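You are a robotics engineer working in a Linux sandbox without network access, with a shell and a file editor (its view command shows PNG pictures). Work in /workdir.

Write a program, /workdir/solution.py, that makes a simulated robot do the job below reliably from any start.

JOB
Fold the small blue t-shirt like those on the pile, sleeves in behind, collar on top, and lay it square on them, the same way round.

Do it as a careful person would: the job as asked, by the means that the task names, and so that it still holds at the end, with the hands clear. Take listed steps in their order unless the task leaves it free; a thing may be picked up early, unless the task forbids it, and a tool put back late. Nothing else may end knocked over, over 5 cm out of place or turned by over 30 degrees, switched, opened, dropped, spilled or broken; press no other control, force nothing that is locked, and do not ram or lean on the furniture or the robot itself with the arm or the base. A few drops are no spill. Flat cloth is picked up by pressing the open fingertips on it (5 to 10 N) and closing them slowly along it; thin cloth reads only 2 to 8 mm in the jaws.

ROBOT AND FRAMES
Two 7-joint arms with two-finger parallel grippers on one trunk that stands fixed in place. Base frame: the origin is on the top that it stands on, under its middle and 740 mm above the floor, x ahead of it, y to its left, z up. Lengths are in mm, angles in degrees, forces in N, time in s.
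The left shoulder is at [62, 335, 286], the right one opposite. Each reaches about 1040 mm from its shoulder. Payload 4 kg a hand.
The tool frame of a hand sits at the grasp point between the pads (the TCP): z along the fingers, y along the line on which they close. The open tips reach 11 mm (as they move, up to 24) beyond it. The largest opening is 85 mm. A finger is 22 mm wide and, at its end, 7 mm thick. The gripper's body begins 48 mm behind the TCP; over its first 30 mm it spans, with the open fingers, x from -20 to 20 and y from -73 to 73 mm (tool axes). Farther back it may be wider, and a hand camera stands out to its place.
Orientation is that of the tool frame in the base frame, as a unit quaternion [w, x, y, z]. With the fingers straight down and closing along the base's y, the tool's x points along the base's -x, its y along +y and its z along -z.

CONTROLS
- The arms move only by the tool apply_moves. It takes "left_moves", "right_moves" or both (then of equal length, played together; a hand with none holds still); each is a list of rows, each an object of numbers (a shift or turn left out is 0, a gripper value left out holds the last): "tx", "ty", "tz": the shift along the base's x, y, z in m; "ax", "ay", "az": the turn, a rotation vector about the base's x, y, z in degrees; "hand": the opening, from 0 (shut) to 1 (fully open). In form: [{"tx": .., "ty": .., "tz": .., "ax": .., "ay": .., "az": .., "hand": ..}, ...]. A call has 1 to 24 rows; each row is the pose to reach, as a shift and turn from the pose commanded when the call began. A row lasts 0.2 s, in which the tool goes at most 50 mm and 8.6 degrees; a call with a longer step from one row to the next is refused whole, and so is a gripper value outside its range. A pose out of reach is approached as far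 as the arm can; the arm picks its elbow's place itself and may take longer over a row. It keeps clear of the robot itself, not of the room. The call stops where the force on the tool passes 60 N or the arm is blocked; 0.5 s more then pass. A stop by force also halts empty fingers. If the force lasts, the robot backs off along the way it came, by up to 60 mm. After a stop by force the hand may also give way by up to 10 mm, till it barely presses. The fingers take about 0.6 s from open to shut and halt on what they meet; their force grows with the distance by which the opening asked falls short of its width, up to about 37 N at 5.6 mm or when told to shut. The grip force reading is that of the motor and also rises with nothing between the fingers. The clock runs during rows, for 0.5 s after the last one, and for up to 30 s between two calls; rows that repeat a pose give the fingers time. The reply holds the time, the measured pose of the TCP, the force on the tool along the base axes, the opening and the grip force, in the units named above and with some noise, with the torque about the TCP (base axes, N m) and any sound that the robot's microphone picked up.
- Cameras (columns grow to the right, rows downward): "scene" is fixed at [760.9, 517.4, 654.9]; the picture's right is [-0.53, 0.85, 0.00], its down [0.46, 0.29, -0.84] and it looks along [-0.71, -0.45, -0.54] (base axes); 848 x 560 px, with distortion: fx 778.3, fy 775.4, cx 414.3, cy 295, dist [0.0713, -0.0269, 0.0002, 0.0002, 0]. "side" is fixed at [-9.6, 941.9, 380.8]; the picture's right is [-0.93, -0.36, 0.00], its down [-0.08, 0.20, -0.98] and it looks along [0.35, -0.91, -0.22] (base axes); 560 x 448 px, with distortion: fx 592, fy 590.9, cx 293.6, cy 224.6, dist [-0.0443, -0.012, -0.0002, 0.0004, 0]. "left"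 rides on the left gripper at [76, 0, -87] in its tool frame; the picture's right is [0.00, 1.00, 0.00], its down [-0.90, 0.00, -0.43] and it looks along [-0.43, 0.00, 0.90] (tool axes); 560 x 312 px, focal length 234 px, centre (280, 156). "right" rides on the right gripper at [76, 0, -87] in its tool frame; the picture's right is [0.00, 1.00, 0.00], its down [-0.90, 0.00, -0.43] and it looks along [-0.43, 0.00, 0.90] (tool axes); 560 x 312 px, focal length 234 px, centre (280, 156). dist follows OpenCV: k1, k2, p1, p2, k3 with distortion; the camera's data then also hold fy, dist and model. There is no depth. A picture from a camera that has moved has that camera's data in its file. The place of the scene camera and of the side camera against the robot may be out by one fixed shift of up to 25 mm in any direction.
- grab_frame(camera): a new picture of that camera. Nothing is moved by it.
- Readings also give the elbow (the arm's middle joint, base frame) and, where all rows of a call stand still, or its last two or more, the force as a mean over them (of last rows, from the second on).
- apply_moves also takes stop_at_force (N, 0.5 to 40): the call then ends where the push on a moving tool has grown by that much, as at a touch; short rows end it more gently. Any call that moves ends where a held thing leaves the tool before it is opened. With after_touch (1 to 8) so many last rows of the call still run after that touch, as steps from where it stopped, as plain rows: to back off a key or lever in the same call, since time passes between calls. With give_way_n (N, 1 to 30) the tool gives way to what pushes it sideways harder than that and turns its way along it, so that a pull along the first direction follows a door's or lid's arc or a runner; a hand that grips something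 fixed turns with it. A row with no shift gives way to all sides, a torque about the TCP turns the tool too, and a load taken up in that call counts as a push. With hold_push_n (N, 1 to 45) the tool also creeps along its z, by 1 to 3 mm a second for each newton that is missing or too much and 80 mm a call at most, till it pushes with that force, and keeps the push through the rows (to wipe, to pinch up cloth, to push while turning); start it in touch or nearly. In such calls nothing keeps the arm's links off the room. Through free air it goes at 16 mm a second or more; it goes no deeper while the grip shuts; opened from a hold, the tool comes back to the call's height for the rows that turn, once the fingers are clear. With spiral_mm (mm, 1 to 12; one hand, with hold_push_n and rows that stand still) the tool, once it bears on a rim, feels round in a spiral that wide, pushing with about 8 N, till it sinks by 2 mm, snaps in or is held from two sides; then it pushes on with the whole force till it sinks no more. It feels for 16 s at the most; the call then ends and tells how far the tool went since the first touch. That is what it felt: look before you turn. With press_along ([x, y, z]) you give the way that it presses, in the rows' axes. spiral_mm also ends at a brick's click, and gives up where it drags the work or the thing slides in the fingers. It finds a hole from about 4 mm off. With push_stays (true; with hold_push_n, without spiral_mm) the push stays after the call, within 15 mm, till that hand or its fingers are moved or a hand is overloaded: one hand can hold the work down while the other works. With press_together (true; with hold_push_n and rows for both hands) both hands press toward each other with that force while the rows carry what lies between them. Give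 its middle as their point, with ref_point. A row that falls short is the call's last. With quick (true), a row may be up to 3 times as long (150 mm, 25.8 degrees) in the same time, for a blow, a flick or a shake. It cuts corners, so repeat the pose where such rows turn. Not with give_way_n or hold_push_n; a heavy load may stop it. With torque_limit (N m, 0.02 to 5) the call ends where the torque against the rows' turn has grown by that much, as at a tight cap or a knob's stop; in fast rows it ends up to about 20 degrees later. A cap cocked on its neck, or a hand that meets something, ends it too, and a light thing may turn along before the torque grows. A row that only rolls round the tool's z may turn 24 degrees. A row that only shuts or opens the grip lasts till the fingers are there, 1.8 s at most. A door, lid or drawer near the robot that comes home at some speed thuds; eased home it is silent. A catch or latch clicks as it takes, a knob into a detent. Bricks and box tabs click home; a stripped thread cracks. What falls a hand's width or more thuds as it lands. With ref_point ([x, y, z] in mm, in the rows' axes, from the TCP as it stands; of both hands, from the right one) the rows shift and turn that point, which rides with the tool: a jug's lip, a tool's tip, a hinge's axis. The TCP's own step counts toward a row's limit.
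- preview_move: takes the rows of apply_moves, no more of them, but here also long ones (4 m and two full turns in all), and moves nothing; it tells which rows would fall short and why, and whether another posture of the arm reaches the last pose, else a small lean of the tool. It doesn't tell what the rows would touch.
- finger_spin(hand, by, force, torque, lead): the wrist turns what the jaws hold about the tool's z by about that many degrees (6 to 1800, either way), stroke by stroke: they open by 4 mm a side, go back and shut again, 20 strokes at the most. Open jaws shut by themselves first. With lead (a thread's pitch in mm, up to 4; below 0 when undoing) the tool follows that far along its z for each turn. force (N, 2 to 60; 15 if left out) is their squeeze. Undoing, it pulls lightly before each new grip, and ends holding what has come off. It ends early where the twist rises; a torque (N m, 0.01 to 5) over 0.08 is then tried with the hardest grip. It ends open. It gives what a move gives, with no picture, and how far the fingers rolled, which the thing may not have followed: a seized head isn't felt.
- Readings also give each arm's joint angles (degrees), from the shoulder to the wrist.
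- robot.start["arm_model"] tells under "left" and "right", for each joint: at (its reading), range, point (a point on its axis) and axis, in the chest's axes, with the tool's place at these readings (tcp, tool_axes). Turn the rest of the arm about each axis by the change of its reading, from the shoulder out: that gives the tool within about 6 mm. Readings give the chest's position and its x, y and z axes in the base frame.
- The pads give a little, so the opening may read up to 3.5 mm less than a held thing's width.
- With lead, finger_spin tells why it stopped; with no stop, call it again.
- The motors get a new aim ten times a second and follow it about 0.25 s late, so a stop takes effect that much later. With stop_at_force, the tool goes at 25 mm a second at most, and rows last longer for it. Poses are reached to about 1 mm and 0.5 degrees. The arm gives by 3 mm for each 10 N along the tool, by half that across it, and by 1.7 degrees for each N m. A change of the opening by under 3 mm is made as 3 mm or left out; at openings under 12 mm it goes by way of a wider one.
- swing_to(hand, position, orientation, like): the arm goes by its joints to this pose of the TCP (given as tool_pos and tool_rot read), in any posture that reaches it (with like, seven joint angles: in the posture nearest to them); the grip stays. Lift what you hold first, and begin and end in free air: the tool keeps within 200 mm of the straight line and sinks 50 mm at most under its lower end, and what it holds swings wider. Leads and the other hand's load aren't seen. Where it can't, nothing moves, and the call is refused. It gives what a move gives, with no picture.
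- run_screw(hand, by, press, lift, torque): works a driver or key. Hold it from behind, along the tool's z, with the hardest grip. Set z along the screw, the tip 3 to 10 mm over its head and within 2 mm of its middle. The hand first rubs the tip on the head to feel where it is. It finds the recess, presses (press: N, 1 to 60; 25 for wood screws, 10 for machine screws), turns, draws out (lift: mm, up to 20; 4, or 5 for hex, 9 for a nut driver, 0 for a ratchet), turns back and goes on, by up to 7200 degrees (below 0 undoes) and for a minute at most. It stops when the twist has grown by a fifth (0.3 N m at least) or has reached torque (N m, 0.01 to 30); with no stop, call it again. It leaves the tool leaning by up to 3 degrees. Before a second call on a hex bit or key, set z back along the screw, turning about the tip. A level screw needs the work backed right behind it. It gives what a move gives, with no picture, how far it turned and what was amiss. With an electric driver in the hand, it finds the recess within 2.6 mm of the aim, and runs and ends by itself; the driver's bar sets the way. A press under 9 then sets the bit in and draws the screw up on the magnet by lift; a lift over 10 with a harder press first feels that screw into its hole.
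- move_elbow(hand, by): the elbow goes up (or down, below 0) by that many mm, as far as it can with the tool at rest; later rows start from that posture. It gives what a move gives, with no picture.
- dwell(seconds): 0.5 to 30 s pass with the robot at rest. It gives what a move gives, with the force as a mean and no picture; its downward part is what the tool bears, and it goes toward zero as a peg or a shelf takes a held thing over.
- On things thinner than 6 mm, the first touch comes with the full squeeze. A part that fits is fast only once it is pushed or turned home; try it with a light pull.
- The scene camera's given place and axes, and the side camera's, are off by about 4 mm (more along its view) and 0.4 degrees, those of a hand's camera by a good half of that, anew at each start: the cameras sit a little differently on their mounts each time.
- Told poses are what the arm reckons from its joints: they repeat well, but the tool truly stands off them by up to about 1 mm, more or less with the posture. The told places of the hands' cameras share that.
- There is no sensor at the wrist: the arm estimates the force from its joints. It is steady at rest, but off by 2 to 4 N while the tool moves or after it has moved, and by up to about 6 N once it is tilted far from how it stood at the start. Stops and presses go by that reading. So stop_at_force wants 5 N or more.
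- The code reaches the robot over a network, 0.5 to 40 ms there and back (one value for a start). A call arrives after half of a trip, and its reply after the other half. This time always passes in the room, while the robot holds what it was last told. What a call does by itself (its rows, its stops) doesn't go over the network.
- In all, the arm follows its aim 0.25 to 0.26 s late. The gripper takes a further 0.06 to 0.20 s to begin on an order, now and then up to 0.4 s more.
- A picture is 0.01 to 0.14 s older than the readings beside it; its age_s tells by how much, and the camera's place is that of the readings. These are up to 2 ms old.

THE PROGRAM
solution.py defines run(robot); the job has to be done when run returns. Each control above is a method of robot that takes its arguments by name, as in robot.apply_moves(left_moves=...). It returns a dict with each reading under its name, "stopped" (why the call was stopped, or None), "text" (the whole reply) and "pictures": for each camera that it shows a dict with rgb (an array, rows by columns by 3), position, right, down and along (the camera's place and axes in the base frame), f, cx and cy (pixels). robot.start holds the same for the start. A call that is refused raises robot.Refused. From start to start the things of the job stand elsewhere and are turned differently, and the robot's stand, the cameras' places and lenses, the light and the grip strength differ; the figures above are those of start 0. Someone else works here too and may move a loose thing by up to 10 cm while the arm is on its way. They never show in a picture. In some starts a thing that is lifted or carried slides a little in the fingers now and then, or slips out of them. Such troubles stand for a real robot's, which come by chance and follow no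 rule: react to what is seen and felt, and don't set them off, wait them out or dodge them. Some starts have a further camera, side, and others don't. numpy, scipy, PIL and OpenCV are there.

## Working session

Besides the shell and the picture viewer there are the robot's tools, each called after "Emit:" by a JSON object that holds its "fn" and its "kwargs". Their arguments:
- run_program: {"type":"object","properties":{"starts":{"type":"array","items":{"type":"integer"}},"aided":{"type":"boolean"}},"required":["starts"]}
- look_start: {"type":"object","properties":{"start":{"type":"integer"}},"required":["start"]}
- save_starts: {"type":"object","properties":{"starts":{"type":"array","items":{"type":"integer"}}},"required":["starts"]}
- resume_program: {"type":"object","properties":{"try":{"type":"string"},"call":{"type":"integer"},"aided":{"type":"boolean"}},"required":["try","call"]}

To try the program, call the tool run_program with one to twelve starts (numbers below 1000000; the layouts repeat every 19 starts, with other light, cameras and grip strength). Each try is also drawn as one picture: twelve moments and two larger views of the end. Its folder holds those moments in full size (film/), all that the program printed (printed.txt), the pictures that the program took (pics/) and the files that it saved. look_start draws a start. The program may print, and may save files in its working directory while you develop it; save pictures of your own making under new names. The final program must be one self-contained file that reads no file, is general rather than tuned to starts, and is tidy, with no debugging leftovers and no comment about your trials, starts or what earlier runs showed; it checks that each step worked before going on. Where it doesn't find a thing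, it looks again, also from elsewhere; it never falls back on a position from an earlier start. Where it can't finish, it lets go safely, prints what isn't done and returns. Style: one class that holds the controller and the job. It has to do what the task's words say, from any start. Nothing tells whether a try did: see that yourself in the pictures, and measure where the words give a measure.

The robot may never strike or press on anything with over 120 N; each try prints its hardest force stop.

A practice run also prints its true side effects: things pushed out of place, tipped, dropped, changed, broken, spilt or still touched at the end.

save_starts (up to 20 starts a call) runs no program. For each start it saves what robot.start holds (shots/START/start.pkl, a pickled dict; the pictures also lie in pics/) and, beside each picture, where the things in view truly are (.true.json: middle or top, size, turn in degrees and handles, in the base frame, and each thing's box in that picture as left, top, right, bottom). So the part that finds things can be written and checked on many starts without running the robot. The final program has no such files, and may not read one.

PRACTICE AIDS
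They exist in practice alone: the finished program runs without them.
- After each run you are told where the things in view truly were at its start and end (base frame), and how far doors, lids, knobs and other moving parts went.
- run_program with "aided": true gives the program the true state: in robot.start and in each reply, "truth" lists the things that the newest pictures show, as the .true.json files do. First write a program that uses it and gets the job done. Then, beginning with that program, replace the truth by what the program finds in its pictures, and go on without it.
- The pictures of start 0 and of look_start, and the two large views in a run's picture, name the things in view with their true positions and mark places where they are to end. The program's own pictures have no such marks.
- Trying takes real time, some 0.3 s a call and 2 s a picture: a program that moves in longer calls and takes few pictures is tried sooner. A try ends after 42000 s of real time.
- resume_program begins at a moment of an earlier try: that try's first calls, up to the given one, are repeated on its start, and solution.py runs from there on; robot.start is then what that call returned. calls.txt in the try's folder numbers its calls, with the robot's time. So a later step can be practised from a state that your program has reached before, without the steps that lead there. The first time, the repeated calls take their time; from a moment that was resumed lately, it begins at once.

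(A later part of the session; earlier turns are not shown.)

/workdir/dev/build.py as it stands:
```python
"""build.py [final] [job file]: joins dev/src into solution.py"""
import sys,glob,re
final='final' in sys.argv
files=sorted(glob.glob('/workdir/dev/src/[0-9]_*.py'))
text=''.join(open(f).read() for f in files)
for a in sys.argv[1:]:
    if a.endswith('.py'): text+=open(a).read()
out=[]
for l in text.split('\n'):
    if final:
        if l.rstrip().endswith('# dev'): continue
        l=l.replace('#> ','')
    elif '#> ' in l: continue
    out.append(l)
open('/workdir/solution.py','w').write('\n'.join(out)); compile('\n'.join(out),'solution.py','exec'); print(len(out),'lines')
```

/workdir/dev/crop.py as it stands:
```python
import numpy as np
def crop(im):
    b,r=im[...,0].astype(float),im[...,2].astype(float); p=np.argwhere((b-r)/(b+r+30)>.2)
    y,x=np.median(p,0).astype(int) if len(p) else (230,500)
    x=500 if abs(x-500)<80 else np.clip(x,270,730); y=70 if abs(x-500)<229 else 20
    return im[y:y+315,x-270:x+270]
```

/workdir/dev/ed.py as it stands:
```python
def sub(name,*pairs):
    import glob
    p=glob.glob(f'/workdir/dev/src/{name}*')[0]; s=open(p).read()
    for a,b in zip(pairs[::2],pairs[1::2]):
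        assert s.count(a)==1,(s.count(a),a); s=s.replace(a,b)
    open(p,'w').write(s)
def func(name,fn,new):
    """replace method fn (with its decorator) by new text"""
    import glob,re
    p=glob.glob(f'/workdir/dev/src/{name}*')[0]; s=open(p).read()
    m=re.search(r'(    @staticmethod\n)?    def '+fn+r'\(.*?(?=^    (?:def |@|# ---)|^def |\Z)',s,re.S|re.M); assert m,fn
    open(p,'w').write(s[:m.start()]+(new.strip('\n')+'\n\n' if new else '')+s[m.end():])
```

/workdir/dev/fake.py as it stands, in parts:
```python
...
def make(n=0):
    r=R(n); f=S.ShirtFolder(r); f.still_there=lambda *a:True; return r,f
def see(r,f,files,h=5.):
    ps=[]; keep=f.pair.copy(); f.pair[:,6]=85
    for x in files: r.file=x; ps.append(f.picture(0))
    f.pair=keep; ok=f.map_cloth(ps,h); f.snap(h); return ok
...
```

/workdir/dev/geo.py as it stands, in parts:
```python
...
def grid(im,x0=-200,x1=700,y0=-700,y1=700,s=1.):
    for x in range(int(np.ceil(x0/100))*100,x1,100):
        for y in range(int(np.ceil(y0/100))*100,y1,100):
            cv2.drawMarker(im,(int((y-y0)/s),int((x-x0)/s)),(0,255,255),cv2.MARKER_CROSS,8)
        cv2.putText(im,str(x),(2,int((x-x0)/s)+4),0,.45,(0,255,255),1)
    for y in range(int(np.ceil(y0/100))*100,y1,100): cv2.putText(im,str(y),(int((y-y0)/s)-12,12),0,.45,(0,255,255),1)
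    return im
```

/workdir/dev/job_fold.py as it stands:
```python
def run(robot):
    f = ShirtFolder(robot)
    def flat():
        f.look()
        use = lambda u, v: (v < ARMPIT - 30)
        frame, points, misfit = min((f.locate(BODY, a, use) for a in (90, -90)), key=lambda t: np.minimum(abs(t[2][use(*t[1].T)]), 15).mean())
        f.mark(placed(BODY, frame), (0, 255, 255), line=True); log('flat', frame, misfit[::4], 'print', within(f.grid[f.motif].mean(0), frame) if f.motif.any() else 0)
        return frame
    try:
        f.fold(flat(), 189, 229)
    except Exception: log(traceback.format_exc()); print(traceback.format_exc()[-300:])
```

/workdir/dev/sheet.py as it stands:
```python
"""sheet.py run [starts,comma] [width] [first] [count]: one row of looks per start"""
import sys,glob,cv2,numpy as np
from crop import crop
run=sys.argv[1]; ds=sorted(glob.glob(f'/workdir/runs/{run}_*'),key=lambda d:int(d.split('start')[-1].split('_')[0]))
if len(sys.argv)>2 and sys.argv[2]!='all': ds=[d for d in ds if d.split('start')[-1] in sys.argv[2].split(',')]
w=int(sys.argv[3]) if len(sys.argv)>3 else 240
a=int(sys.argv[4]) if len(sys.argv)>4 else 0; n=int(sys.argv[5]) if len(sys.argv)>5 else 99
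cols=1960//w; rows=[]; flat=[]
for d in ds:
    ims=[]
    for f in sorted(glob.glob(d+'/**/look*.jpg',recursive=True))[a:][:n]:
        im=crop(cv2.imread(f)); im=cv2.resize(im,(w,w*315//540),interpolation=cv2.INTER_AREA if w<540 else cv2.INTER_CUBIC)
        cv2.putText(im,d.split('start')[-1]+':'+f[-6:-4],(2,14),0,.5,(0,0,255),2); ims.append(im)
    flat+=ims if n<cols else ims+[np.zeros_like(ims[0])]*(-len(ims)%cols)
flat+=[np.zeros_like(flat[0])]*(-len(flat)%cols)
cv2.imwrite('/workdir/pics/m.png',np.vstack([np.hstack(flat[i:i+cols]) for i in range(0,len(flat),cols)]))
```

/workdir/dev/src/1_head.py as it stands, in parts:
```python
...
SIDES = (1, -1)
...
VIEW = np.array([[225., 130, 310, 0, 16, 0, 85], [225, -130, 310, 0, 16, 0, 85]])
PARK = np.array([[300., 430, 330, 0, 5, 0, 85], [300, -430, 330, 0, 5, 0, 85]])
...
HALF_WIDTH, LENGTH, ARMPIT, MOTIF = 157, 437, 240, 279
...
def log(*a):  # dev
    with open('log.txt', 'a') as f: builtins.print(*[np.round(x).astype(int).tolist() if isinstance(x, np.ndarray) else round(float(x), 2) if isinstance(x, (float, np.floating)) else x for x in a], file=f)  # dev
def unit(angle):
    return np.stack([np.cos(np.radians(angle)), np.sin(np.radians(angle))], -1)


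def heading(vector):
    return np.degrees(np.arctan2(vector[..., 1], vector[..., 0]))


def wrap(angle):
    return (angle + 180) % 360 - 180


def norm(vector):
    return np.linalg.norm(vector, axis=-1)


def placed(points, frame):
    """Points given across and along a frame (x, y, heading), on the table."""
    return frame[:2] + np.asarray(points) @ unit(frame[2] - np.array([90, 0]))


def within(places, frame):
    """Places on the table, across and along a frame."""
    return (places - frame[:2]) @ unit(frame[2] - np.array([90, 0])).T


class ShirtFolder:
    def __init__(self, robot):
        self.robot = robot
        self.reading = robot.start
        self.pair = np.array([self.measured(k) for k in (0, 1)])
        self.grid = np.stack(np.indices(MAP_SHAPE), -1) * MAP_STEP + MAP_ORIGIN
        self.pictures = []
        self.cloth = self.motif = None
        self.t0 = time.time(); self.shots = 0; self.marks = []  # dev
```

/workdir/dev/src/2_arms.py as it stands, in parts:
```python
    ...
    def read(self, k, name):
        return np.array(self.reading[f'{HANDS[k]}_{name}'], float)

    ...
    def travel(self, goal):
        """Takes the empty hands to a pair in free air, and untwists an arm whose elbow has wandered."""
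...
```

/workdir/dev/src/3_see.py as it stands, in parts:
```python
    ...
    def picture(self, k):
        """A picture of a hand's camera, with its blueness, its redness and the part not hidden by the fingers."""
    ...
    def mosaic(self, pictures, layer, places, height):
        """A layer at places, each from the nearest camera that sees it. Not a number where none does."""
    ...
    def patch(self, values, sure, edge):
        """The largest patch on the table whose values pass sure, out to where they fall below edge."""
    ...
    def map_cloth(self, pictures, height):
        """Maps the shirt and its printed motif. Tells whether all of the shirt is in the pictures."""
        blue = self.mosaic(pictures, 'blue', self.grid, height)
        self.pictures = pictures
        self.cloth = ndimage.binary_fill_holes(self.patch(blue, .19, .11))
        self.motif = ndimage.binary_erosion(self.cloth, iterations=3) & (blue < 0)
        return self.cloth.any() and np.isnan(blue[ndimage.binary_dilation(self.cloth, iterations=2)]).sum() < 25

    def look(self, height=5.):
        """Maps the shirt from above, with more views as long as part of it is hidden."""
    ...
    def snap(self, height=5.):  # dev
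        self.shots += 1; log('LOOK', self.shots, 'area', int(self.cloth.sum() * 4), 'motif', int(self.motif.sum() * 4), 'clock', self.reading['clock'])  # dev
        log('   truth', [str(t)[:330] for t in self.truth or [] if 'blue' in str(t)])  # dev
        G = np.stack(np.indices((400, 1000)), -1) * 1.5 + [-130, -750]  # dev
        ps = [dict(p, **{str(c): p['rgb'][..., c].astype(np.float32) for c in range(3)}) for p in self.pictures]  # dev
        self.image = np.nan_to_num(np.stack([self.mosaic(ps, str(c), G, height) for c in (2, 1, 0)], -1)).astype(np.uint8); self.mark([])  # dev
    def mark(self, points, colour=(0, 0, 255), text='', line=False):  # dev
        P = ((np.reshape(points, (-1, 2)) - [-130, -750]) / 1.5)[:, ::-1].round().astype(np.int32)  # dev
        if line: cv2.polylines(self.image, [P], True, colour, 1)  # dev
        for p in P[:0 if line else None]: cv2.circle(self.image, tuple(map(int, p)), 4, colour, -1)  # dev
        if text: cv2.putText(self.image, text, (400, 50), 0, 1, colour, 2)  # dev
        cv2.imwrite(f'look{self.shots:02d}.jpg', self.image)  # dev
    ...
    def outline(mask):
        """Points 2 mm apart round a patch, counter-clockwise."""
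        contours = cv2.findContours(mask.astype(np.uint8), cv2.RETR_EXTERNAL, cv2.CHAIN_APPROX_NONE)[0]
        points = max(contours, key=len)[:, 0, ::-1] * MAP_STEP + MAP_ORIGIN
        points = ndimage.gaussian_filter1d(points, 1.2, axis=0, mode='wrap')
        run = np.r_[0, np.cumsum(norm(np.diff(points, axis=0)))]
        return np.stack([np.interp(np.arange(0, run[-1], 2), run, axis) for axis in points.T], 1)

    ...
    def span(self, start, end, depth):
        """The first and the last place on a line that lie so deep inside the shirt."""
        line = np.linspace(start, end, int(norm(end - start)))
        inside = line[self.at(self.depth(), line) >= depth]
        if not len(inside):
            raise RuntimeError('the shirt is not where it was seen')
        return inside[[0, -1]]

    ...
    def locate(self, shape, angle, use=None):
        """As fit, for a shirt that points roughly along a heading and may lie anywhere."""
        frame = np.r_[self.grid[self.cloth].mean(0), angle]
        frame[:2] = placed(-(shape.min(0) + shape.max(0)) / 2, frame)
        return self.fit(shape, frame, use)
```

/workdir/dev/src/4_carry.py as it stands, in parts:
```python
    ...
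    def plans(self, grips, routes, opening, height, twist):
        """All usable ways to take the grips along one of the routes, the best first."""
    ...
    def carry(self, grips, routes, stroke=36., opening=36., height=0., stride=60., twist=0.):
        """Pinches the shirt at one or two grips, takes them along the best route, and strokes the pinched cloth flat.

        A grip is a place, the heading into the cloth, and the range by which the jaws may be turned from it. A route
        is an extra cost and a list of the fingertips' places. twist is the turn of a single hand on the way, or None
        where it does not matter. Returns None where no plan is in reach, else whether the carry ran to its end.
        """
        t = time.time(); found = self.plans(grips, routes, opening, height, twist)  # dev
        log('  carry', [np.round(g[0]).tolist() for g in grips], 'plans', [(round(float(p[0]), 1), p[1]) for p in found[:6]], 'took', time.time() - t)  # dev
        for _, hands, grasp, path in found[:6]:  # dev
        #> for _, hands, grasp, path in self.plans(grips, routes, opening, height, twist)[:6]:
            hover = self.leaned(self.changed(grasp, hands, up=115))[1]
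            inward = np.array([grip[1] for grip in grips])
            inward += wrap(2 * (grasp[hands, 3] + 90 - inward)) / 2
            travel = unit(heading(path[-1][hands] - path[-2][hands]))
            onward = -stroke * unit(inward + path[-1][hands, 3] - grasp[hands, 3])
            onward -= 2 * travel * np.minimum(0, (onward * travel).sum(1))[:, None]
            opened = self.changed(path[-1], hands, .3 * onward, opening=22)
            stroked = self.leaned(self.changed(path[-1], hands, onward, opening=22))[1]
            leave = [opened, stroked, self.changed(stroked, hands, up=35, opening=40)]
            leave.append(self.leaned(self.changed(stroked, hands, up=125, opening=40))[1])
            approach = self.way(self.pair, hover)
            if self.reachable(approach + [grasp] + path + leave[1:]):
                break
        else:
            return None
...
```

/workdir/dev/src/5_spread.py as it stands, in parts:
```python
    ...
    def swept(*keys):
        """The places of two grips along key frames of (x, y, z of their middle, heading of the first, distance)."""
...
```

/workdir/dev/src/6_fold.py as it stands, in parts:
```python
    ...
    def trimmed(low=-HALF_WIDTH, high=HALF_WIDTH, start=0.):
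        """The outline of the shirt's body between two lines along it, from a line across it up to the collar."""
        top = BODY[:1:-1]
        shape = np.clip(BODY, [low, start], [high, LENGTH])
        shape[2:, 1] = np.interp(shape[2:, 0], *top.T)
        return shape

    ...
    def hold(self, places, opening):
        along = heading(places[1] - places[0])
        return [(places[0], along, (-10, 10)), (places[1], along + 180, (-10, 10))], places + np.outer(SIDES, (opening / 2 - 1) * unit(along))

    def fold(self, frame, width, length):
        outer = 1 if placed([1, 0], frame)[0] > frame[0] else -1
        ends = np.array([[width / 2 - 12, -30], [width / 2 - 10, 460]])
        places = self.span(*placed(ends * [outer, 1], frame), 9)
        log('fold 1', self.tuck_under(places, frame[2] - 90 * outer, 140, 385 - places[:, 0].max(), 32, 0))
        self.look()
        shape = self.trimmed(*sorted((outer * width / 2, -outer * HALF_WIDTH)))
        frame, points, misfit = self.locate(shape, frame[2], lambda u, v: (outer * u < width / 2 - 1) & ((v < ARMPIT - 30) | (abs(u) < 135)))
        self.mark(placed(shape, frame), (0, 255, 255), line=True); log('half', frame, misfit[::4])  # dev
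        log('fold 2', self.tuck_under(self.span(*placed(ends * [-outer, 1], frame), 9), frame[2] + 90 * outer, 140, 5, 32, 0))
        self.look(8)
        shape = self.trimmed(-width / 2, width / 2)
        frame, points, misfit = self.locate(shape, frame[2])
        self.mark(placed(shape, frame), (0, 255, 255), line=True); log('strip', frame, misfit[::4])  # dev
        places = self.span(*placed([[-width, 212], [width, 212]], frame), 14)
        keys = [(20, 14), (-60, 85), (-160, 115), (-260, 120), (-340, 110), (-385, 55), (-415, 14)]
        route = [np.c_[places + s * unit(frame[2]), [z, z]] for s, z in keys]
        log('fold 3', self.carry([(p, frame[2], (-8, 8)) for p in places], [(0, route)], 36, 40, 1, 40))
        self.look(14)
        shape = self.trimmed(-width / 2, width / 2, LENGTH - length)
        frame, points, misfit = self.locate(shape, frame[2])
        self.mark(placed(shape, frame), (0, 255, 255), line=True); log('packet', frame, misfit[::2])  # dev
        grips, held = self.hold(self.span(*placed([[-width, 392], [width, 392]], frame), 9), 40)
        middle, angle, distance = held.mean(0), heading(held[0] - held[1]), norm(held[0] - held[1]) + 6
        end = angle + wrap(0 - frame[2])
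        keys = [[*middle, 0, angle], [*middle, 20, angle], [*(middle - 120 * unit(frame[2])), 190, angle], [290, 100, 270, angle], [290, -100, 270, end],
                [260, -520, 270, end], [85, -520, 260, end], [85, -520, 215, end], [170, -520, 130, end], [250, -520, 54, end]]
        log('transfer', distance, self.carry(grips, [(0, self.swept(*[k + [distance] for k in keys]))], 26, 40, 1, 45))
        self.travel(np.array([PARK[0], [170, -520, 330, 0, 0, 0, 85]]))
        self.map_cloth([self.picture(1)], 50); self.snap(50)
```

View /workdir/pics/m.png

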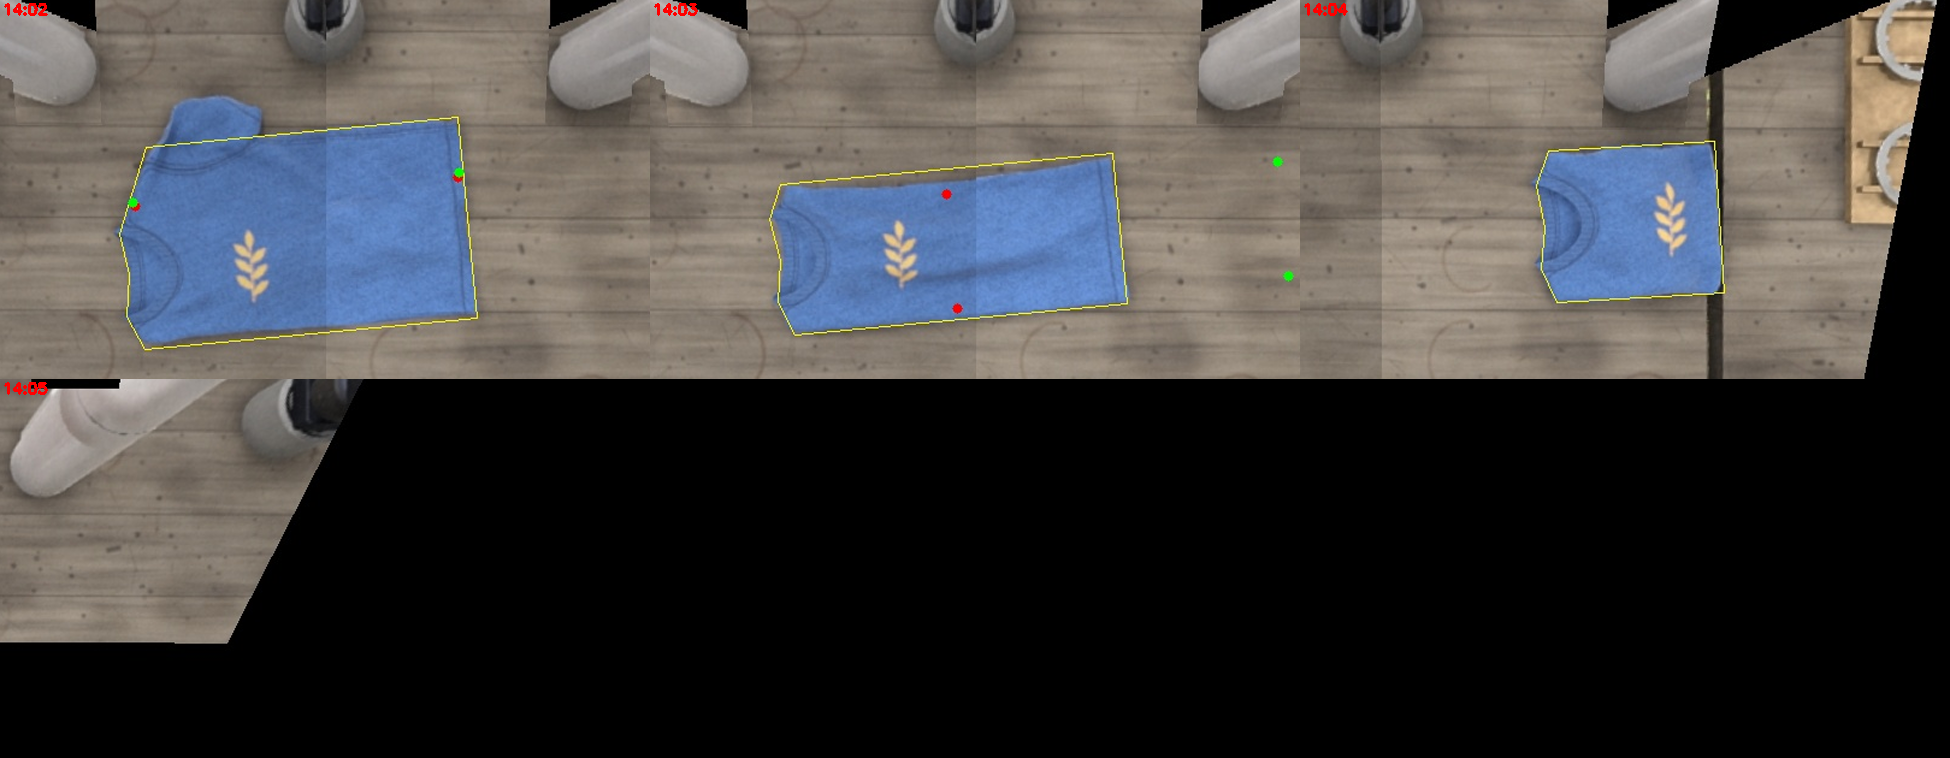

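```bash
cd /workdir/dev; cat > src/7_pile.py <<'EOF'
    # ------------------------------------------------------------------ the pile

    def view_pile(self, middle):
        """Two pictures from above the pile, taken by the nearer hand."""
        k, pictures = int(middle[1] < 0), []
        for aside in (-60, 60):
            goal = PARK.copy()
            goal[k] = np.r_[middle + [5, SIDES[k] * aside], 330, VIEW[k, 3:]]
            self.travel(goal)
            pictures.append(self.picture(k))
        return pictures

    def map_pile(self, pictures, height):
        """Maps the pile's top shirt and the motif on it."""
        red = self.mosaic(pictures, 'red', self.grid, height)
        top = ndimage.binary_fill_holes(self.patch(red, .21, .15))
        return top, ndimage.binary_erosion(top, iterations=5) & (red < .17)

    def find_pile(self):
        """Measures the pile: the frame of its middle, which points to its collar, its size and its height."""
        for x, y, z in ((220, 500, 360), (120, 600, 420), (330, 400, 460)):
            self.travel(np.array([[x, side * y, z, 0, 0, 0, 85.] for side in SIDES]))
            top = self.map_pile([self.picture(k) for k in (0, 1)], 40)[0]
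            if not top.any():
                continue
            pictures = self.view_pile(self.grid[top].mean(0))
            motifs = [self.grid[self.map_pile([picture], 0)[1]] for picture in pictures]
            if min(map(len, motifs)) < 50:
                continue
            feet = np.array([motif.mean(0) for motif in motifs])
            slopes = [(picture['position'][:2] - foot) / picture['position'][2] for picture, foot in zip(pictures, feet)]
            height = (feet[0] - feet[1]) @ (slopes[1] - slopes[0]) / norm(slopes[1] - slopes[0]) ** 2
            edge = self.outline(self.map_pile(pictures, height - 5)[0])
            middle, _, angle = cv2.minAreaRect(edge.astype(np.float32))
            angle += 90 * np.round(wrap(heading(middle - feet[0] - height * slopes[0]) - angle) / 90)
            self.pile, self.pile_height = np.r_[middle, angle], height
            self.width, self.length = np.ptp(within(edge, self.pile), axis=0)
            log('PILE', self.pile, self.pile[2], height, self.width, self.length)  # dev
            if 150 < self.width < 240 and 190 < self.length < 280 and 5 < height < 150:
                return
        raise RuntimeError('the pile is not to be seen')

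    def transfer(self, frame):
        """Carries the folded shirt by both sides of its collar end, through all layers, and lays it on the pile."""
        opening, along = 40, LENGTH - 43
        grips, held = self.hold(self.span(*placed([[-self.width, along], [self.width, along]], frame), 10), opening)
        middle, angle, distance = held.mean(0), heading(held[0] - held[1]), norm(held[0] - held[1]) + 6
        end, top, hang = angle + wrap(self.pile[2] - frame[2]), self.pile_height, self.length - 43
        goal = placed([0, self.length / 2 - 43], self.pile)
        routes = []
        for short in range(0, 240, 30):
            keys = [[*middle, 0, angle], [*middle, 20, angle], [*middle - 60 * unit(frame[2]), 130, angle],
                    [295, np.clip(middle[1], -200, 200), top + hang + 35, angle],
                    [295, np.clip(goal[1], -250, 250), top + hang + 35, end], [285, goal[1], top + hang + 35, end]]
            keys += [[*goal + (short - back) * unit(self.pile[2]), top + z, end]
                     for back, z in ((hang + 5, hang + 20), (hang, hang), (hang / 2, hang / 2), (25, 30), (0, 12))]
            routes.append((short / 3, self.swept(*[key + [distance] for key in keys])))
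        return self.carry(grips, routes, 22, opening, 1, 45)

    def see_on_pile(self):
        """Maps the shirt on the pile. Returns the frame of its middle, and how far its edge lies outside the ideal."""
        self.map_cloth(self.view_pile(self.pile[:2]), self.pile_height + 12)
        self.snap(self.pile_height + 12)  # dev
        shape = self.trimmed(-self.width / 2, self.width / 2, LENGTH - self.length) - [0, LENGTH - self.length / 2]
        frame, _, misfit = self.locate(shape, self.pile[2])
        self.mark(placed(shape, frame), (0, 255, 255), line=True); self.mark(placed(shape, self.pile), (0, 255, 0), line=True); log('on pile', frame, misfit[::2])  # dev
        return frame, misfit

    def slide(self, frame):
        """Draws the shirt square over the pile, by the middle of the edge that leads."""
        across, along = within(self.pile[:2], frame)
        way = np.array([0, -1] if -along > abs(across) / 2 or along > 2 * abs(across) else [np.sign(across), 0])
        inward, opening = heading(frame[:2] - placed(way, frame)), 40
        place = self.span(placed(200 * way, frame), frame[:2], 12)[0]
        held = within(place + opening / 2 * unit(inward), frame)
        turn = wrap(self.pile[2] - frame[2])
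        route = [[[*spot, self.pile_height + 12]] for spot in np.linspace(placed(held, frame), placed(held, self.pile), 3)]
        return self.carry([(place, inward, (-8, 8))], [(0, route)], 24, opening, self.pile_height + 2, 25, turn)

EOF
python3 - <<'EOF'
from ed import *
import re
p='/workdir/dev/src/6_fold.py'; s=open(p).read()
s=s[:s.index("        grips, held = self.hold(self.span(*placed([[-width, 392]")]+"        return frame\n\n"
s=s.replace("[[-width, 212], [width, 212]]","[[-width, 216], [width, 216]]")
s=s.replace("keys = [(20, 14), (-60, 85), (-160, 115), (-260, 120), (-340, 110), (-385, 55), (-415, 14)]",
 "keys = [(20, 14), (15, 45), (0, 80), (-45, 130), (-125, 165), (-235, 155), (-295, 95), (-330, 50), (-348, 25), (-358, 14)]")
s=s.replace("[(0, route)], 36, 40, 1, 40))","[(0, route)], 36, 40, 1, 125))").replace("[[width / 2 - 12, -30], [width / 2 - 10, 460]]","[[width / 2 - 10, -30], [width / 2 - 9, 460]]")
open(p,'w').write(s)
sub('4',"""            onward -= 2 * travel * np.minimum(0, (onward * travel).sum(1))[:, None]
""","","""            travel = unit(heading(path[-1][hands] - path[-2][hands]))
""","","found[:6]:  # dev","found[:12]:  # dev","twist)[:6]:","twist)[:12]:")
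sub('1',"        self.cloth = self.motif = None\n","        self.cloth = self.motif = None\n        self.pile = self.pile_height = self.width = self.length = None\n")
s=open('job_fold.py').read().replace("        f.fold(flat(), 189, 229)\n","""        f.find_pile()
        frame = f.fold(flat(), 189, 229)
        log('transfer', f.transfer(frame))
        for _ in range(2):
            frame, misfit = f.see_on_pile()
            log('slide', f.slide(frame))
        f.see_on_pile()
""")
open('job_fold.py','w').write(s)
EOF
python3 build.py job_fold.py; cat > t2.py <<'EOF'
from fake import *
import glob,time
r,f=make(0); f.travel(S.VIEW.copy())
fs=sorted(glob.glob('/workdir/runs/014_start14/pics/*t.png')); see(r,f,fs[-3:-1],14)
r.file=fs[-1]; p=f.picture(1); top,m=f.map_pile([p],37); print(top.sum()*4,m.sum()*4,S.cv2.minAreaRect(f.outline(top).astype(np.float32)))
f.width,f.length,f.pile_height=189,229,42
for pile in ((136,-520,1.),(36,-520,0.),(164,520,180.),(214,520,-178.)):
    f.pile=np.array(pile); f.travel(S.VIEW.copy()); f.report=lambda n:0
    print(f.transfer(np.array([234,628,-87.])),f.pair[:,:3].round())
EOF
python3 t2.py 2>&1 | cut -c1-200
```

```text
875 lines
  [2.5] rows 10 real 0 
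      l [225, 130, 310, 0, 16, 0, 85] err [0, 0, 0, 0] F [0, 0, 0] w 85.0 q [67, -13, -2, 115, 15, 73, -73] el [28, 419, 696]
      r [225, -130, 310, 0, 16, 0, 85] err [0, 0, 0, 0] F [0, 0, 0] w 85.0 q [66, -13, -3, 115, 15, 73, -72] el [26, -418, 696]
LOOK 1 area 41424 motif 1520 clock 2.5
   truth []
36768 1372 ((136.02207946777344, -519.9674682617188), (217.1553955078125, 181.26409912109375), 1.2591880559921265)
  carry [[341.0, 239.0], [175.0, 230.0]] plans [(35.6, [0, 1]), (41.4, [0, 1]), (51.4, [0, 1]), (61.4, [0, 1]), (71.4, [0, 1]), (90.1, [0, 1])] took 5.52
   gaps 14.86 16.15 21.27
True [[ 296. -428.  181.]
 [ 299. -606.  179.]]
  carry [[341.0, 239.0], [175.0, 230.0]] plans [(68.1, [0, 1]), (72.5, [0, 1]), (121.8, [0, 1])] took 5.45
   gaps 14.86 10.03 21.27
   preview 24  XXX left short row 11 [320. -75. 287.] 92 [175. -39.  89.  92.  42.  75. -71.] XXX left short row 12 [ 292. -271.  287.] 211 [175. -36.  92.  97.  43.  52. -94.] XXX left short row 13 [
   gaps 14.86 14.5 21.27
   preview 24  XXX left short row 11 [320. -75. 287.] 92 [175. -39.  89.  92.  42.  75. -71.] XXX left short row 12 [ 292. -271.  287.] 211 [175. -36.  92.  97.  43.  52. -94.] XXX left short row 13 [
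   gaps 20.77 18.43 20.48
   preview 24  XXX left short row 11 [320. -75. 287.] 92 [175. -39.  89.  92.  42.  75. -71.] XXX left short row 12 [ 292. -271.  287.] 211 [175. -36.  92.  97.  43.  52. -94.] XXX left short row 13 [
None [[ 225.  130.  310.]
 [ 225. -130.  310.]]
  carry [[341.0, 239.0], [175.0, 230.0]] plans [(64.0, [1, 0])] took 4.51
   gaps 2.18 39.52 16.43
   preview 24  XXX left short row 4 [176. 227.  26.] 34 [175. -80.  91. 145.  68.  87. -62.] XXX left short row 5 [193. 222.  46.] 30 [175. -75.  90. 142.  63.  87. -47.]
None [[ 225.  130.  310.]
 [ 225. -130.  310.]]
  carry [[341.0, 239.0], [175.0, 230.0]] plans [(51.9, [1, 0]), (67.9, [1, 0]), (84.8, [1, 0])] took 4.46
   gaps 2.18 39.52 13.47
   preview 24  XXX left short row 4 [176. 227.  26.] 34 [175. -80.  91. 145.  68.  87. -62.] XXX left short row 5 [193. 222.  46.] 30 [175. -75.  90. 142.  63.  87. -47.]
   gaps 2.18 39.52 12.34
   preview 24  XXX left short row 4 [176. 227.  26.] 34 [175. -80.  91. 145.  68.  87. -62.] XXX left short row 5 [193. 222.  46.] 30 [175. -75.  90. 142.  63.  87. -47.]
   gaps 2.18 39.52 12.9
   preview 24  XXX left short row 4 [176. 227.  26.] 34 [175. -80.  91. 145.  68.  87. -62.] XXX left short row 5 [193. 222.  46.] 30 [175. -75.  90. 142.  63.  87. -47.]
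None [[ 225.  130.  310.]
 [ 225. -130.  310.]]
```

```bash
cd /workdir/dev; cat > t3.py <<'EOF'
from fake import *
import cv2
r,f=make(0); f.report=lambda n:0; f.mark=lambda *a,**k:0
f.width,f.length,f.pile_height=189,229,42
def fake_cloth(shape,frame):
    m=np.zeros(S.MAP_SHAPE,np.uint8); cv2.fillPoly(m,[((S.placed(shape,frame)-S.MAP_ORIGIN)/2).round().astype(np.int32)[:,::-1]],1); f.cloth=m>0
def carry(grips,routes,stroke,opening,height,stride,twist=0):
    p=f.plans(grips,routes[:1],opening,height,twist); return [round(q[0]) for q in p[:3]]
f.carry=carry; f.pile=np.array([164,520,180.])
for a in (-85,-95,-105):
  for x in (250,285):
    row=[]
    for y in (230,180,130,80):
        fr=np.r_[np.array([x,y])-394*S.unit(a),a]; fake_cloth(f.trimmed(-94,94,208),fr); row.append(f.transfer(fr))
    print(a,x,row)
EOF
python3 t3.py
```

```text
-85 250 [[63], [58], [57], [2, 57]]
-85 285 [[61], [57], [1, 57], [1, 57]]
-95 250 [[64], [59], [57], [1, 57]]
-95 285 [[63], [57], [2, 57], [1, 57]]
-105 250 [[67], [60], [57], [1, 57]]
-105 285 [[64], [59], [2, 57], [1, 57]]
```

```bash
cd /workdir/dev; python3 - <<'EOF'
from ed import *
sub('6',"[(places[0], along, (-10, 10)), (places[1], along + 180, (-10, 10))]","[(places[0], along, (-28, 28)), (places[1], along + 180, (-28, 28))]")
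sub('7',"np.ptp(within(edge, self.pile), axis=0)","np.ptp(within(edge, self.pile), axis=0) + [7, 10]")
EOF
python3 build.py job_fold.py; python3 t3.py
```

```text
875 lines
-85 250 [[65], [59], [3, 57], [2, 57]]
-85 285 [[61], [57], [1, 57], [1, 57]]
-95 250 [[64], [59], [57], [1, 57]]
-95 285 [[63], [57], [2, 57], [1, 57]]
-105 250 [[69], [60, 67], [57, 63], [1, 39, 57]]
-105 285 [[12, 22, 65], [12, 23, 58], [4, 57], [1, 57]]
```

Emit:
{"fn": "resume_program", "kwargs": {"try": "012_start14", "call": 89, "aided": true}}

```text
start 14: the program ran to its end; ended at 343 s after 96 calls; force stops 0; side effects: none; picture: runs/015_start14/film.png
truly, at the start (base frame, mm): small blue t-shirt middle [144.0, -153.0, 26.0], its own corners (two of the hem, then the upper outer ends) [[159.0, -165.0, 1.0], [142.0, -100.0, 1.0], [130.0, -60.0, 5.0], [188.0, -242.0, 1.0]], the middle of its top edge [174.0, -42.0, 1.0], 24% lying open; folded old t-shirt middle [136.0, -520.0, 31.0], turned -89.0 degrees; folded old t-shirt middle [135.0, -528.0, 10.0], turned -91.0 degrees
truly, at the end (base frame, mm): small blue t-shirt middle [138.0, -548.0, 47.0], its own corners (two of the hem, then the upper outer ends) [[-28.0, -500.0, 2.0], [39.0, -502.0, 32.0], [205.0, -584.0, 44.0], [125.0, -560.0, 55.0]], the middle of its top edge [241.0, -450.0, 3.0], 38% lying open; folded old t-shirt middle [128.0, -553.0, 31.0], turned -57.0 degrees; folded old t-shirt middle [143.0, -538.0, 10.0], turned -89.0 degrees; steel plate middle [180.0, 665.0, 18.0], turned -69.0 degrees
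```

```bash
cd /workdir; ls runs | tail -1; grep -v "^      \|rows\|hover\|truth\|gaps" runs/015_start14/log.txt | cut -c1-220; grep -o "own_corners.*" runs/015_start14/log.txt | cut -c1-130; python3 dev/sheet.py 015 14 650 2
```

```text
015_start14
PILE [133, -521, 2] 1.91 34.21 190.99 231.34
LOOK 1 area 140964 motif 1440 clock 201.8
flat [217, 179, -85] [-2, 1, 0, 0, 0, -1, -1, 0, 0, 1, 1, 1, 1, 0, 1, -1, 2, 5, 20, 34, 32, 19, 0, 1, 3, 4, 0, 2, 4, 1, 1, 1, 10, 32, 33, 24, 2, 0, 1, 1, 0, 1, 1, 1] print [-2, 280]
  carry [[302.0, 177.0], [335.0, -225.0]] plans [(0.0, [0, 1]), (0.0, [0, 1]), (0.0, [0, 1]), (0.0, [0, 1])] took 0.3
fold 1 True
LOOK 2 area 107688 motif 1528 clock 222.4
half [286, 181, -85] [-2, 0, 0, -1, -2, 0, -1, -1, -4, 1, 1, 0, 0, -2, -1, 1, 23, 54, 35, 8, -3, -1, 0, 3, -2, -2, 1, -3, -8, -12, -13, -13, -14, -13, -12, -12, -9, -7, -6, -7, -7]
  carry [[203.0, 165.0], [235.0, -237.0]] plans [(4.2, [0, 1])] took 0.11
fold 2 True
LOOK 3 area 76000 motif 1572 clock 247.8
strip [265, 180, -84] [0, -1, 0, -2, -1, -2, 1, 0, -3, -6, -8, -9, -11, -11, -11, -10, -9, -6, -1, -2, -5, -4, -1, -1, -6, -10, -9, -8, -7, -6, -3, -1, 0, 0, 0, -1, 0, -1]
  carry [[362.0, -27.0], [217.0, -42.0]] plans [(0.4, [0, 1]), (1.6, [1, 0]), (2.8, [0, 1]), (3.5, [1, 0]), (4.0, [1, 0]), (6.0, [0, 1])] took 0.97
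   preview 19 right hand would fall short: row 5, 6, 9, 10, 11, 12, 13, 14, 15, 16, 17, 18, 19 (row 5: the arm would meet the robot's body; short by 1.0 mm and 5.0 degrees; another posture of the arm reaches the last pos
fold 3 True
LOOK 4 area 40724 motif 1544 clock 273.2
packet [228, 557, -84] [-4, -1, -2, -4, -6, -4, -2, -1, -1, 1, 0, -2, -5, -4, -4, -2, 1, 3, 6, 10, 15, 19, 21, 17, 3, -5, -2, -12, -13, -13, -10, -8, -3, -12, -11, -11, -1, 2, 4, 6, 5, 3, 0, -2, -2, -4, -3, -3, -6]
  carry [[355.0, 174.0], [166.0, 154.0]] plans [(38.8, [0, 1]), (42.8, [0, 1]), (51.2, [0, 1]), (61.2, [0, 1]), (71.2, [0, 1]), (93.0, [0, 1])] took 6.39
transfer True
LOOK 5 area 46076 motif 980 clock 311.5
on pile [182, -460, -58] [2, 16, 13, 11, 6, 1, -4, 0, -3, -14, -27, -41, -39, -32, -27, -23, -20, -15, -10, -6, -2, 0, 3, 5, 5, 23, 35, 41, 49, 53, 40, 26, 12, -4, -13, -17, -3, 0, 4, 5, -3, -12, -20, -11, -2, -1, 2, 0, 
  carry [[121.0, -499.0]] plans [(1.5, [1])] took 0.03
slide True
LOOK 6 area 47304 motif 780 clock 329.0
on pile [185, -527, -39] [-20, -7, 0, 14, 29, 42, 54, 44, 34, 28, 19, 3, -2, 1, 2, 4, 1, -1, -1, -1, -2, -2, -1, 1, -7, -6, -4, 0, 6, 13, 19, 21, 14, 0, -4, -18, -19, -16, -12, -7, 2, 15, 17, 11, -2, -16, -30, -28, -26]
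  carry [[59.0, -423.0]] plans [(29.9, [1])] took 0.04
slide True
LOOK 7 area 51436 motif 924 clock 342.6
on pile [184, -533, -16] [-35, -25, -15, -5, 4, 19, 35, 51, 66, 54, 39, 23, 14, 11, 9, 4, 0, 1, -1, -3, -4, -3, -3, -2, -10, -14, -13, -11, -6, -2, 1, 1, 1, 1, -4, -13, -3, -4, -4, -4, 2, 6, 11, 14, 14, 7, -6, -19, -33]
own_corners': [[367.0, 191.0, 2.0], [65.0, 165.0, 13.0], [99.0, -169.0, 1.0], [382.0, -143.0, 1.0]], 'lies_open': 0.91, 'neck': [2
own_corners': [[291.0, 173.0, 3.0], [140.0, 164.0, 11.0], [113.0, -165.0, 1.0], [305.0, -145.0, 1.0]], 'lies_open': 0.72, 'neck': 
own_corners': [[311.0, 178.0, 5.0], [215.0, 173.0, 2.0], [270.0, -158.0, 9.0], [302.0, -146.0, 1.0]], 'lies_open': 0.52, 'neck': [
own_corners': [[304.0, 227.0, 4.0], [218.0, 190.0, 1.0], [264.0, 199.0, 13.0], [287.0, 205.0, 21.0]], 'lies_open': 0.27, 'neck': [
own_corners': [[203.0, -303.0, 4.0], [184.0, -380.0, 1.0], [172.0, -576.0, 43.0], [156.0, -463.0, 55.0]], 'lies_open': 0.35, 'neck
own_corners': [[84.0, -399.0, 5.0], [107.0, -430.0, 36.0], [185.0, -590.0, 44.0], [138.0, -538.0, 55.0]], 'lies_open': 0.36, 'neck
own_corners': [[-28.0, -500.0, 2.0], [39.0, -502.0, 32.0], [205.0, -584.0, 44.0], [125.0, -560.0, 55.0]], 'lies_open': 0.38, 'neck
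```

View /workdir/pics/m.png

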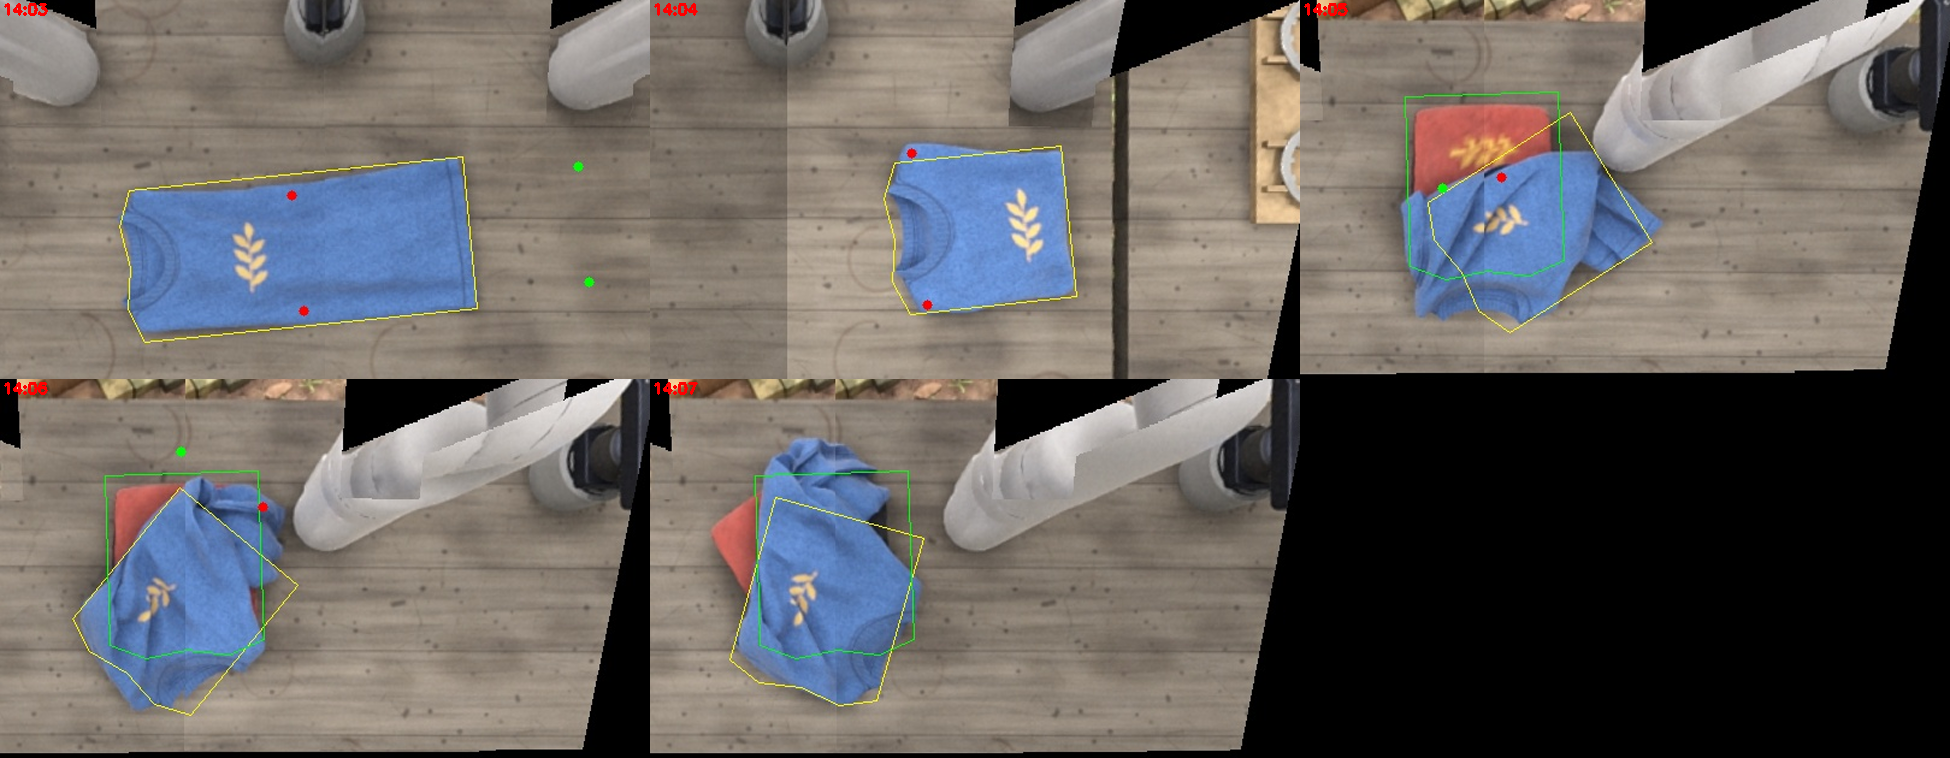

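```bash
cd /workdir/dev
python3 - <<'EOF'
from ed import *
p='/workdir/dev/src/6_fold.py'; s=open(p).read()
s=s[:s.index("        places = self.span(*placed([[-width, 216]")]+'''        places = self.span(*placed([[-width, 214], [width, 214]], frame), 14)
        keys = [(20, 14), (-60, 85), (-160, 120), (-130, 170), (-70, 240), (20, 245), (60, 240), (60, 205), (-40, 105), (-110, 40), (-145, 14)]
        for n in range(3):
            taut = places + np.outer(SIDES, 3 * unit(heading(places[0] - places[1])))
            route = [np.c_[taut + s * unit(frame[2]), [z, z]] for s, z in keys]
            log('fold 3', self.carry([(p, frame[2], (-8, 8)) for p in places], [(0, route)], 36, 40, 1, 40))
            self.look(14)
            shape = self.trimmed(-width / 2, width / 2, LENGTH - length)
            frame, points, misfit = self.locate(shape, frame[2])
            self.mark(placed(shape, frame), (0, 255, 255), line=True); log('packet', frame, misfit[::2])  # dev
            places = np.array([self.span(*placed([[u, 100], [u, 400]], frame), 6)[0] for u in (-72, 72)])
            keys = [(22, 14), (110, 110), (205, 200), (205, 245), (205, 245), (205, 205), (105, 105), (35, 40), (0, 14)]
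        grips, held = self.hold(self.span(*placed([[-width, 378], [width, 378]], frame), 3), 36)
        keys = [(0, 14), (-80, 85), (-160, 165), (-160, 215), (-160, 215), (-160, 170), (-80, 85), (-25, 35), (0, 10)]
        log('T2', self.carry(grips, [(0, [np.c_[held + s * unit(frame[2]), [z, z]] for s, z in keys])], 32, 36, 1, 40))
        self.look(14)

'''
s=s.replace("[[width / 2 - 10, -30], [width / 2 - 9, 460]]","[[width / 2 - 14, -30], [width / 2 - 14, 460]]")
open(p,'w').write(s)
s=open('job_fold.py').read(); open('job_pile.py','w').write(s)
s=s[:s.index("        f.find_pile()")]+"        f.fold(flat(), 189, 229)\n"+s[s.index("    except Exception"):]
open('job_fold.py','w').write(s)
EOF
python3 build.py job_fold.py
```

```text
876 lines
```

Emit:
{"fn": "resume_program", "kwargs": {"try": "012_start14", "call": 89, "aided": true}}

```text
start 14: the program ran to its end; ended at 284 s after 76 calls; force stops 0; side effects: none; picture: runs/016_start14/film.png
truly, at the start (base frame, mm): small blue t-shirt middle [144.0, -153.0, 26.0], its own corners (two of the hem, then the upper outer ends) [[159.0, -165.0, 1.0], [142.0, -100.0, 1.0], [130.0, -60.0, 5.0], [188.0, -242.0, 1.0]], the middle of its top edge [174.0, -42.0, 1.0], 24% lying open; folded old t-shirt middle [136.0, -520.0, 31.0], turned -89.0 degrees; folded old t-shirt middle [135.0, -528.0, 10.0], turned -91.0 degrees
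truly, at the end (base frame, mm): small blue t-shirt middle [263.0, 40.0, 17.0], its own corners (two of the hem, then the upper outer ends) [[185.0, 20.0, 4.0], [188.0, -44.0, 8.0], [188.0, 9.0, 27.0], [403.0, 84.0, 1.0]], the middle of its top edge [300.0, -79.0, 2.0], 35% lying open
```

```bash
cd /workdir; ls runs | tail -1; grep -v "^      \|rows\|hover\|truth\|gaps\|carry\|LOOK" runs/016_start14/log.txt | cut -c1-220; grep -o "own_corners.*" runs/016_start14/log.txt | cut -c1-110; python3 dev/sheet.py 016 14 650 2
```

```text
016_start14
flat [217, 179, -85] [-2, 1, 0, 0, 1, -1, 0, 0, 1, 1, 1, 1, 2, 0, 1, -1, 2, 5, 20, 34, 31, 18, -1, 0, 3, 4, 1, 2, 3, 1, 1, 0, 10, 32, 33, 24, 2, 1, 1, 1, 0, 1, 1, 1] print [-2, 279]
fold 1 True
half [283, 178, -84] [-5, 1, 1, -1, -2, 0, 0, -1, -3, 1, 1, 0, -1, -1, 1, 3, 28, 58, 33, 10, -4, -1, 0, 3, -4, -1, 3, -8, -17, -17, -19, -19, -19, -16, -14, -15, -15, -15, -16, -15, -13]
fold 2 True
strip [261, 178, -85] [0, 0, -2, -5, -5, -8, -5, -10, -14, -17, -19, -21, -26, -30, -32, -31, -29, -26, -24, -10, -3, -5, -3, -2, 0, -2, 0, -1, 0, -2, 1, 0, 0, 0, -1, -2, -3, -5]
   preview 20 right hand would fall short: row 5, 6, 8, 9, 10, 11, 12, 13, 14, 15, 16, 17, 18, 19, 20 (row 5: the arm would meet the robot's body; short by 1.0 mm and 9.0 degrees; no clear posture reaches the last pose f
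fold 3 True
packet [247, 337, -82] [-3, -2, 0, -2, -1, 1, 2, 3, 2, 1, 0, -9, -12, -8, 1, 6, 11, 18, 23, 27, 31, 30, 21, 18, 6, 0, 1, 1, -1, 0, 1, 0, 3, -4, -3, -3, 7, 12, 12, 10, 8, 6, 4, 2, 1, 0, -1, -3, -4]
   preview 18 right hand would fall short: row 5, 6, 7, 8, 9, 13, 14, 15, 16, 17, 18 (row 5: the arm would meet the robot's body; short by 7.0 mm and 35.0 degrees; no clear posture reaches the last pose from here; it doe
     ! left hand out of reach, approached as far as the arm can: row 1 (row 1: joint 1 at its end (1 is at the shoulder); short by 20.0 mm and 0.0 degrees)
  LET GO []
fold 3 False
packet [248, 337, -82] [-3, -2, 0, -2, -1, 1, 1, 3, 2, 1, 0, -9, -12, -7, 1, 6, 11, 18, 22, 27, 31, 30, 21, 19, 6, 0, 1, 1, -1, 0, 1, 0, 2, -4, -3, -3, 7, 12, 12, 10, 8, 6, 4, 2, 1, -1, -1, -3, -4]
   preview 18 right hand would fall short: row 5, 6, 7, 8, 9, 13, 14, 15, 16, 17, 18 (row 5: the arm would meet the robot's body; short by 7.0 mm and 35.0 degrees; no clear posture reaches the last pose from here; it doe
     ! left hand out of reach, approached as far as the arm can: row 1 (row 1: joint 1 at its end (1 is at the shoulder); short by 21.0 mm and 0.0 degrees)
  LET GO []
fold 3 False
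packet [247, 337, -82] [-3, -2, 0, -1, -1, 1, 2, 3, 2, 1, 0, -9, -12, -7, 1, 6, 11, 18, 23, 27, 31, 30, 21, 19, 6, 0, 1, 1, -1, 0, 2, 0, 3, -4, -3, -3, 7, 12, 12, 10, 8, 5, 3, 1, 1, 0, -1, -3, -4]
T2 True
own_corners': [[367.0, 191.0, 2.0], [65.0, 165.0, 13.0], [99.0, -169.0, 1.0], [382.0, -143.0, 1.0]], 'lies_ope
own_corners': [[277.0, 169.0, 2.0], [135.0, 158.0, 13.0], [111.0, -167.0, 1.0], [282.0, -143.0, 1.0]], 'lies_o
own_corners': [[281.0, 176.0, 3.0], [228.0, 172.0, 2.0], [261.0, -152.0, 1.0], [292.0, -140.0, 7.0]], 'lies_op
own_corners': [[336.0, -59.0, 5.0], [188.0, -56.0, 14.0], [221.0, -12.0, 8.0], [285.0, -30.0, 6.0]], 'lies_ope
own_corners': [[336.0, -59.0, 5.0], [188.0, -56.0, 14.0], [221.0, -12.0, 8.0], [285.0, -30.0, 6.0]], 'lies_ope
own_corners': [[336.0, -59.0, 5.0], [188.0, -56.0, 14.0], [221.0, -12.0, 8.0], [285.0, -30.0, 6.0]], 'lies_ope
own_corners': [[185.0, 20.0, 4.0], [188.0, -44.0, 8.0], [188.0, 9.0, 27.0], [403.0, 84.0, 1.0]], 'lies_open': 
```

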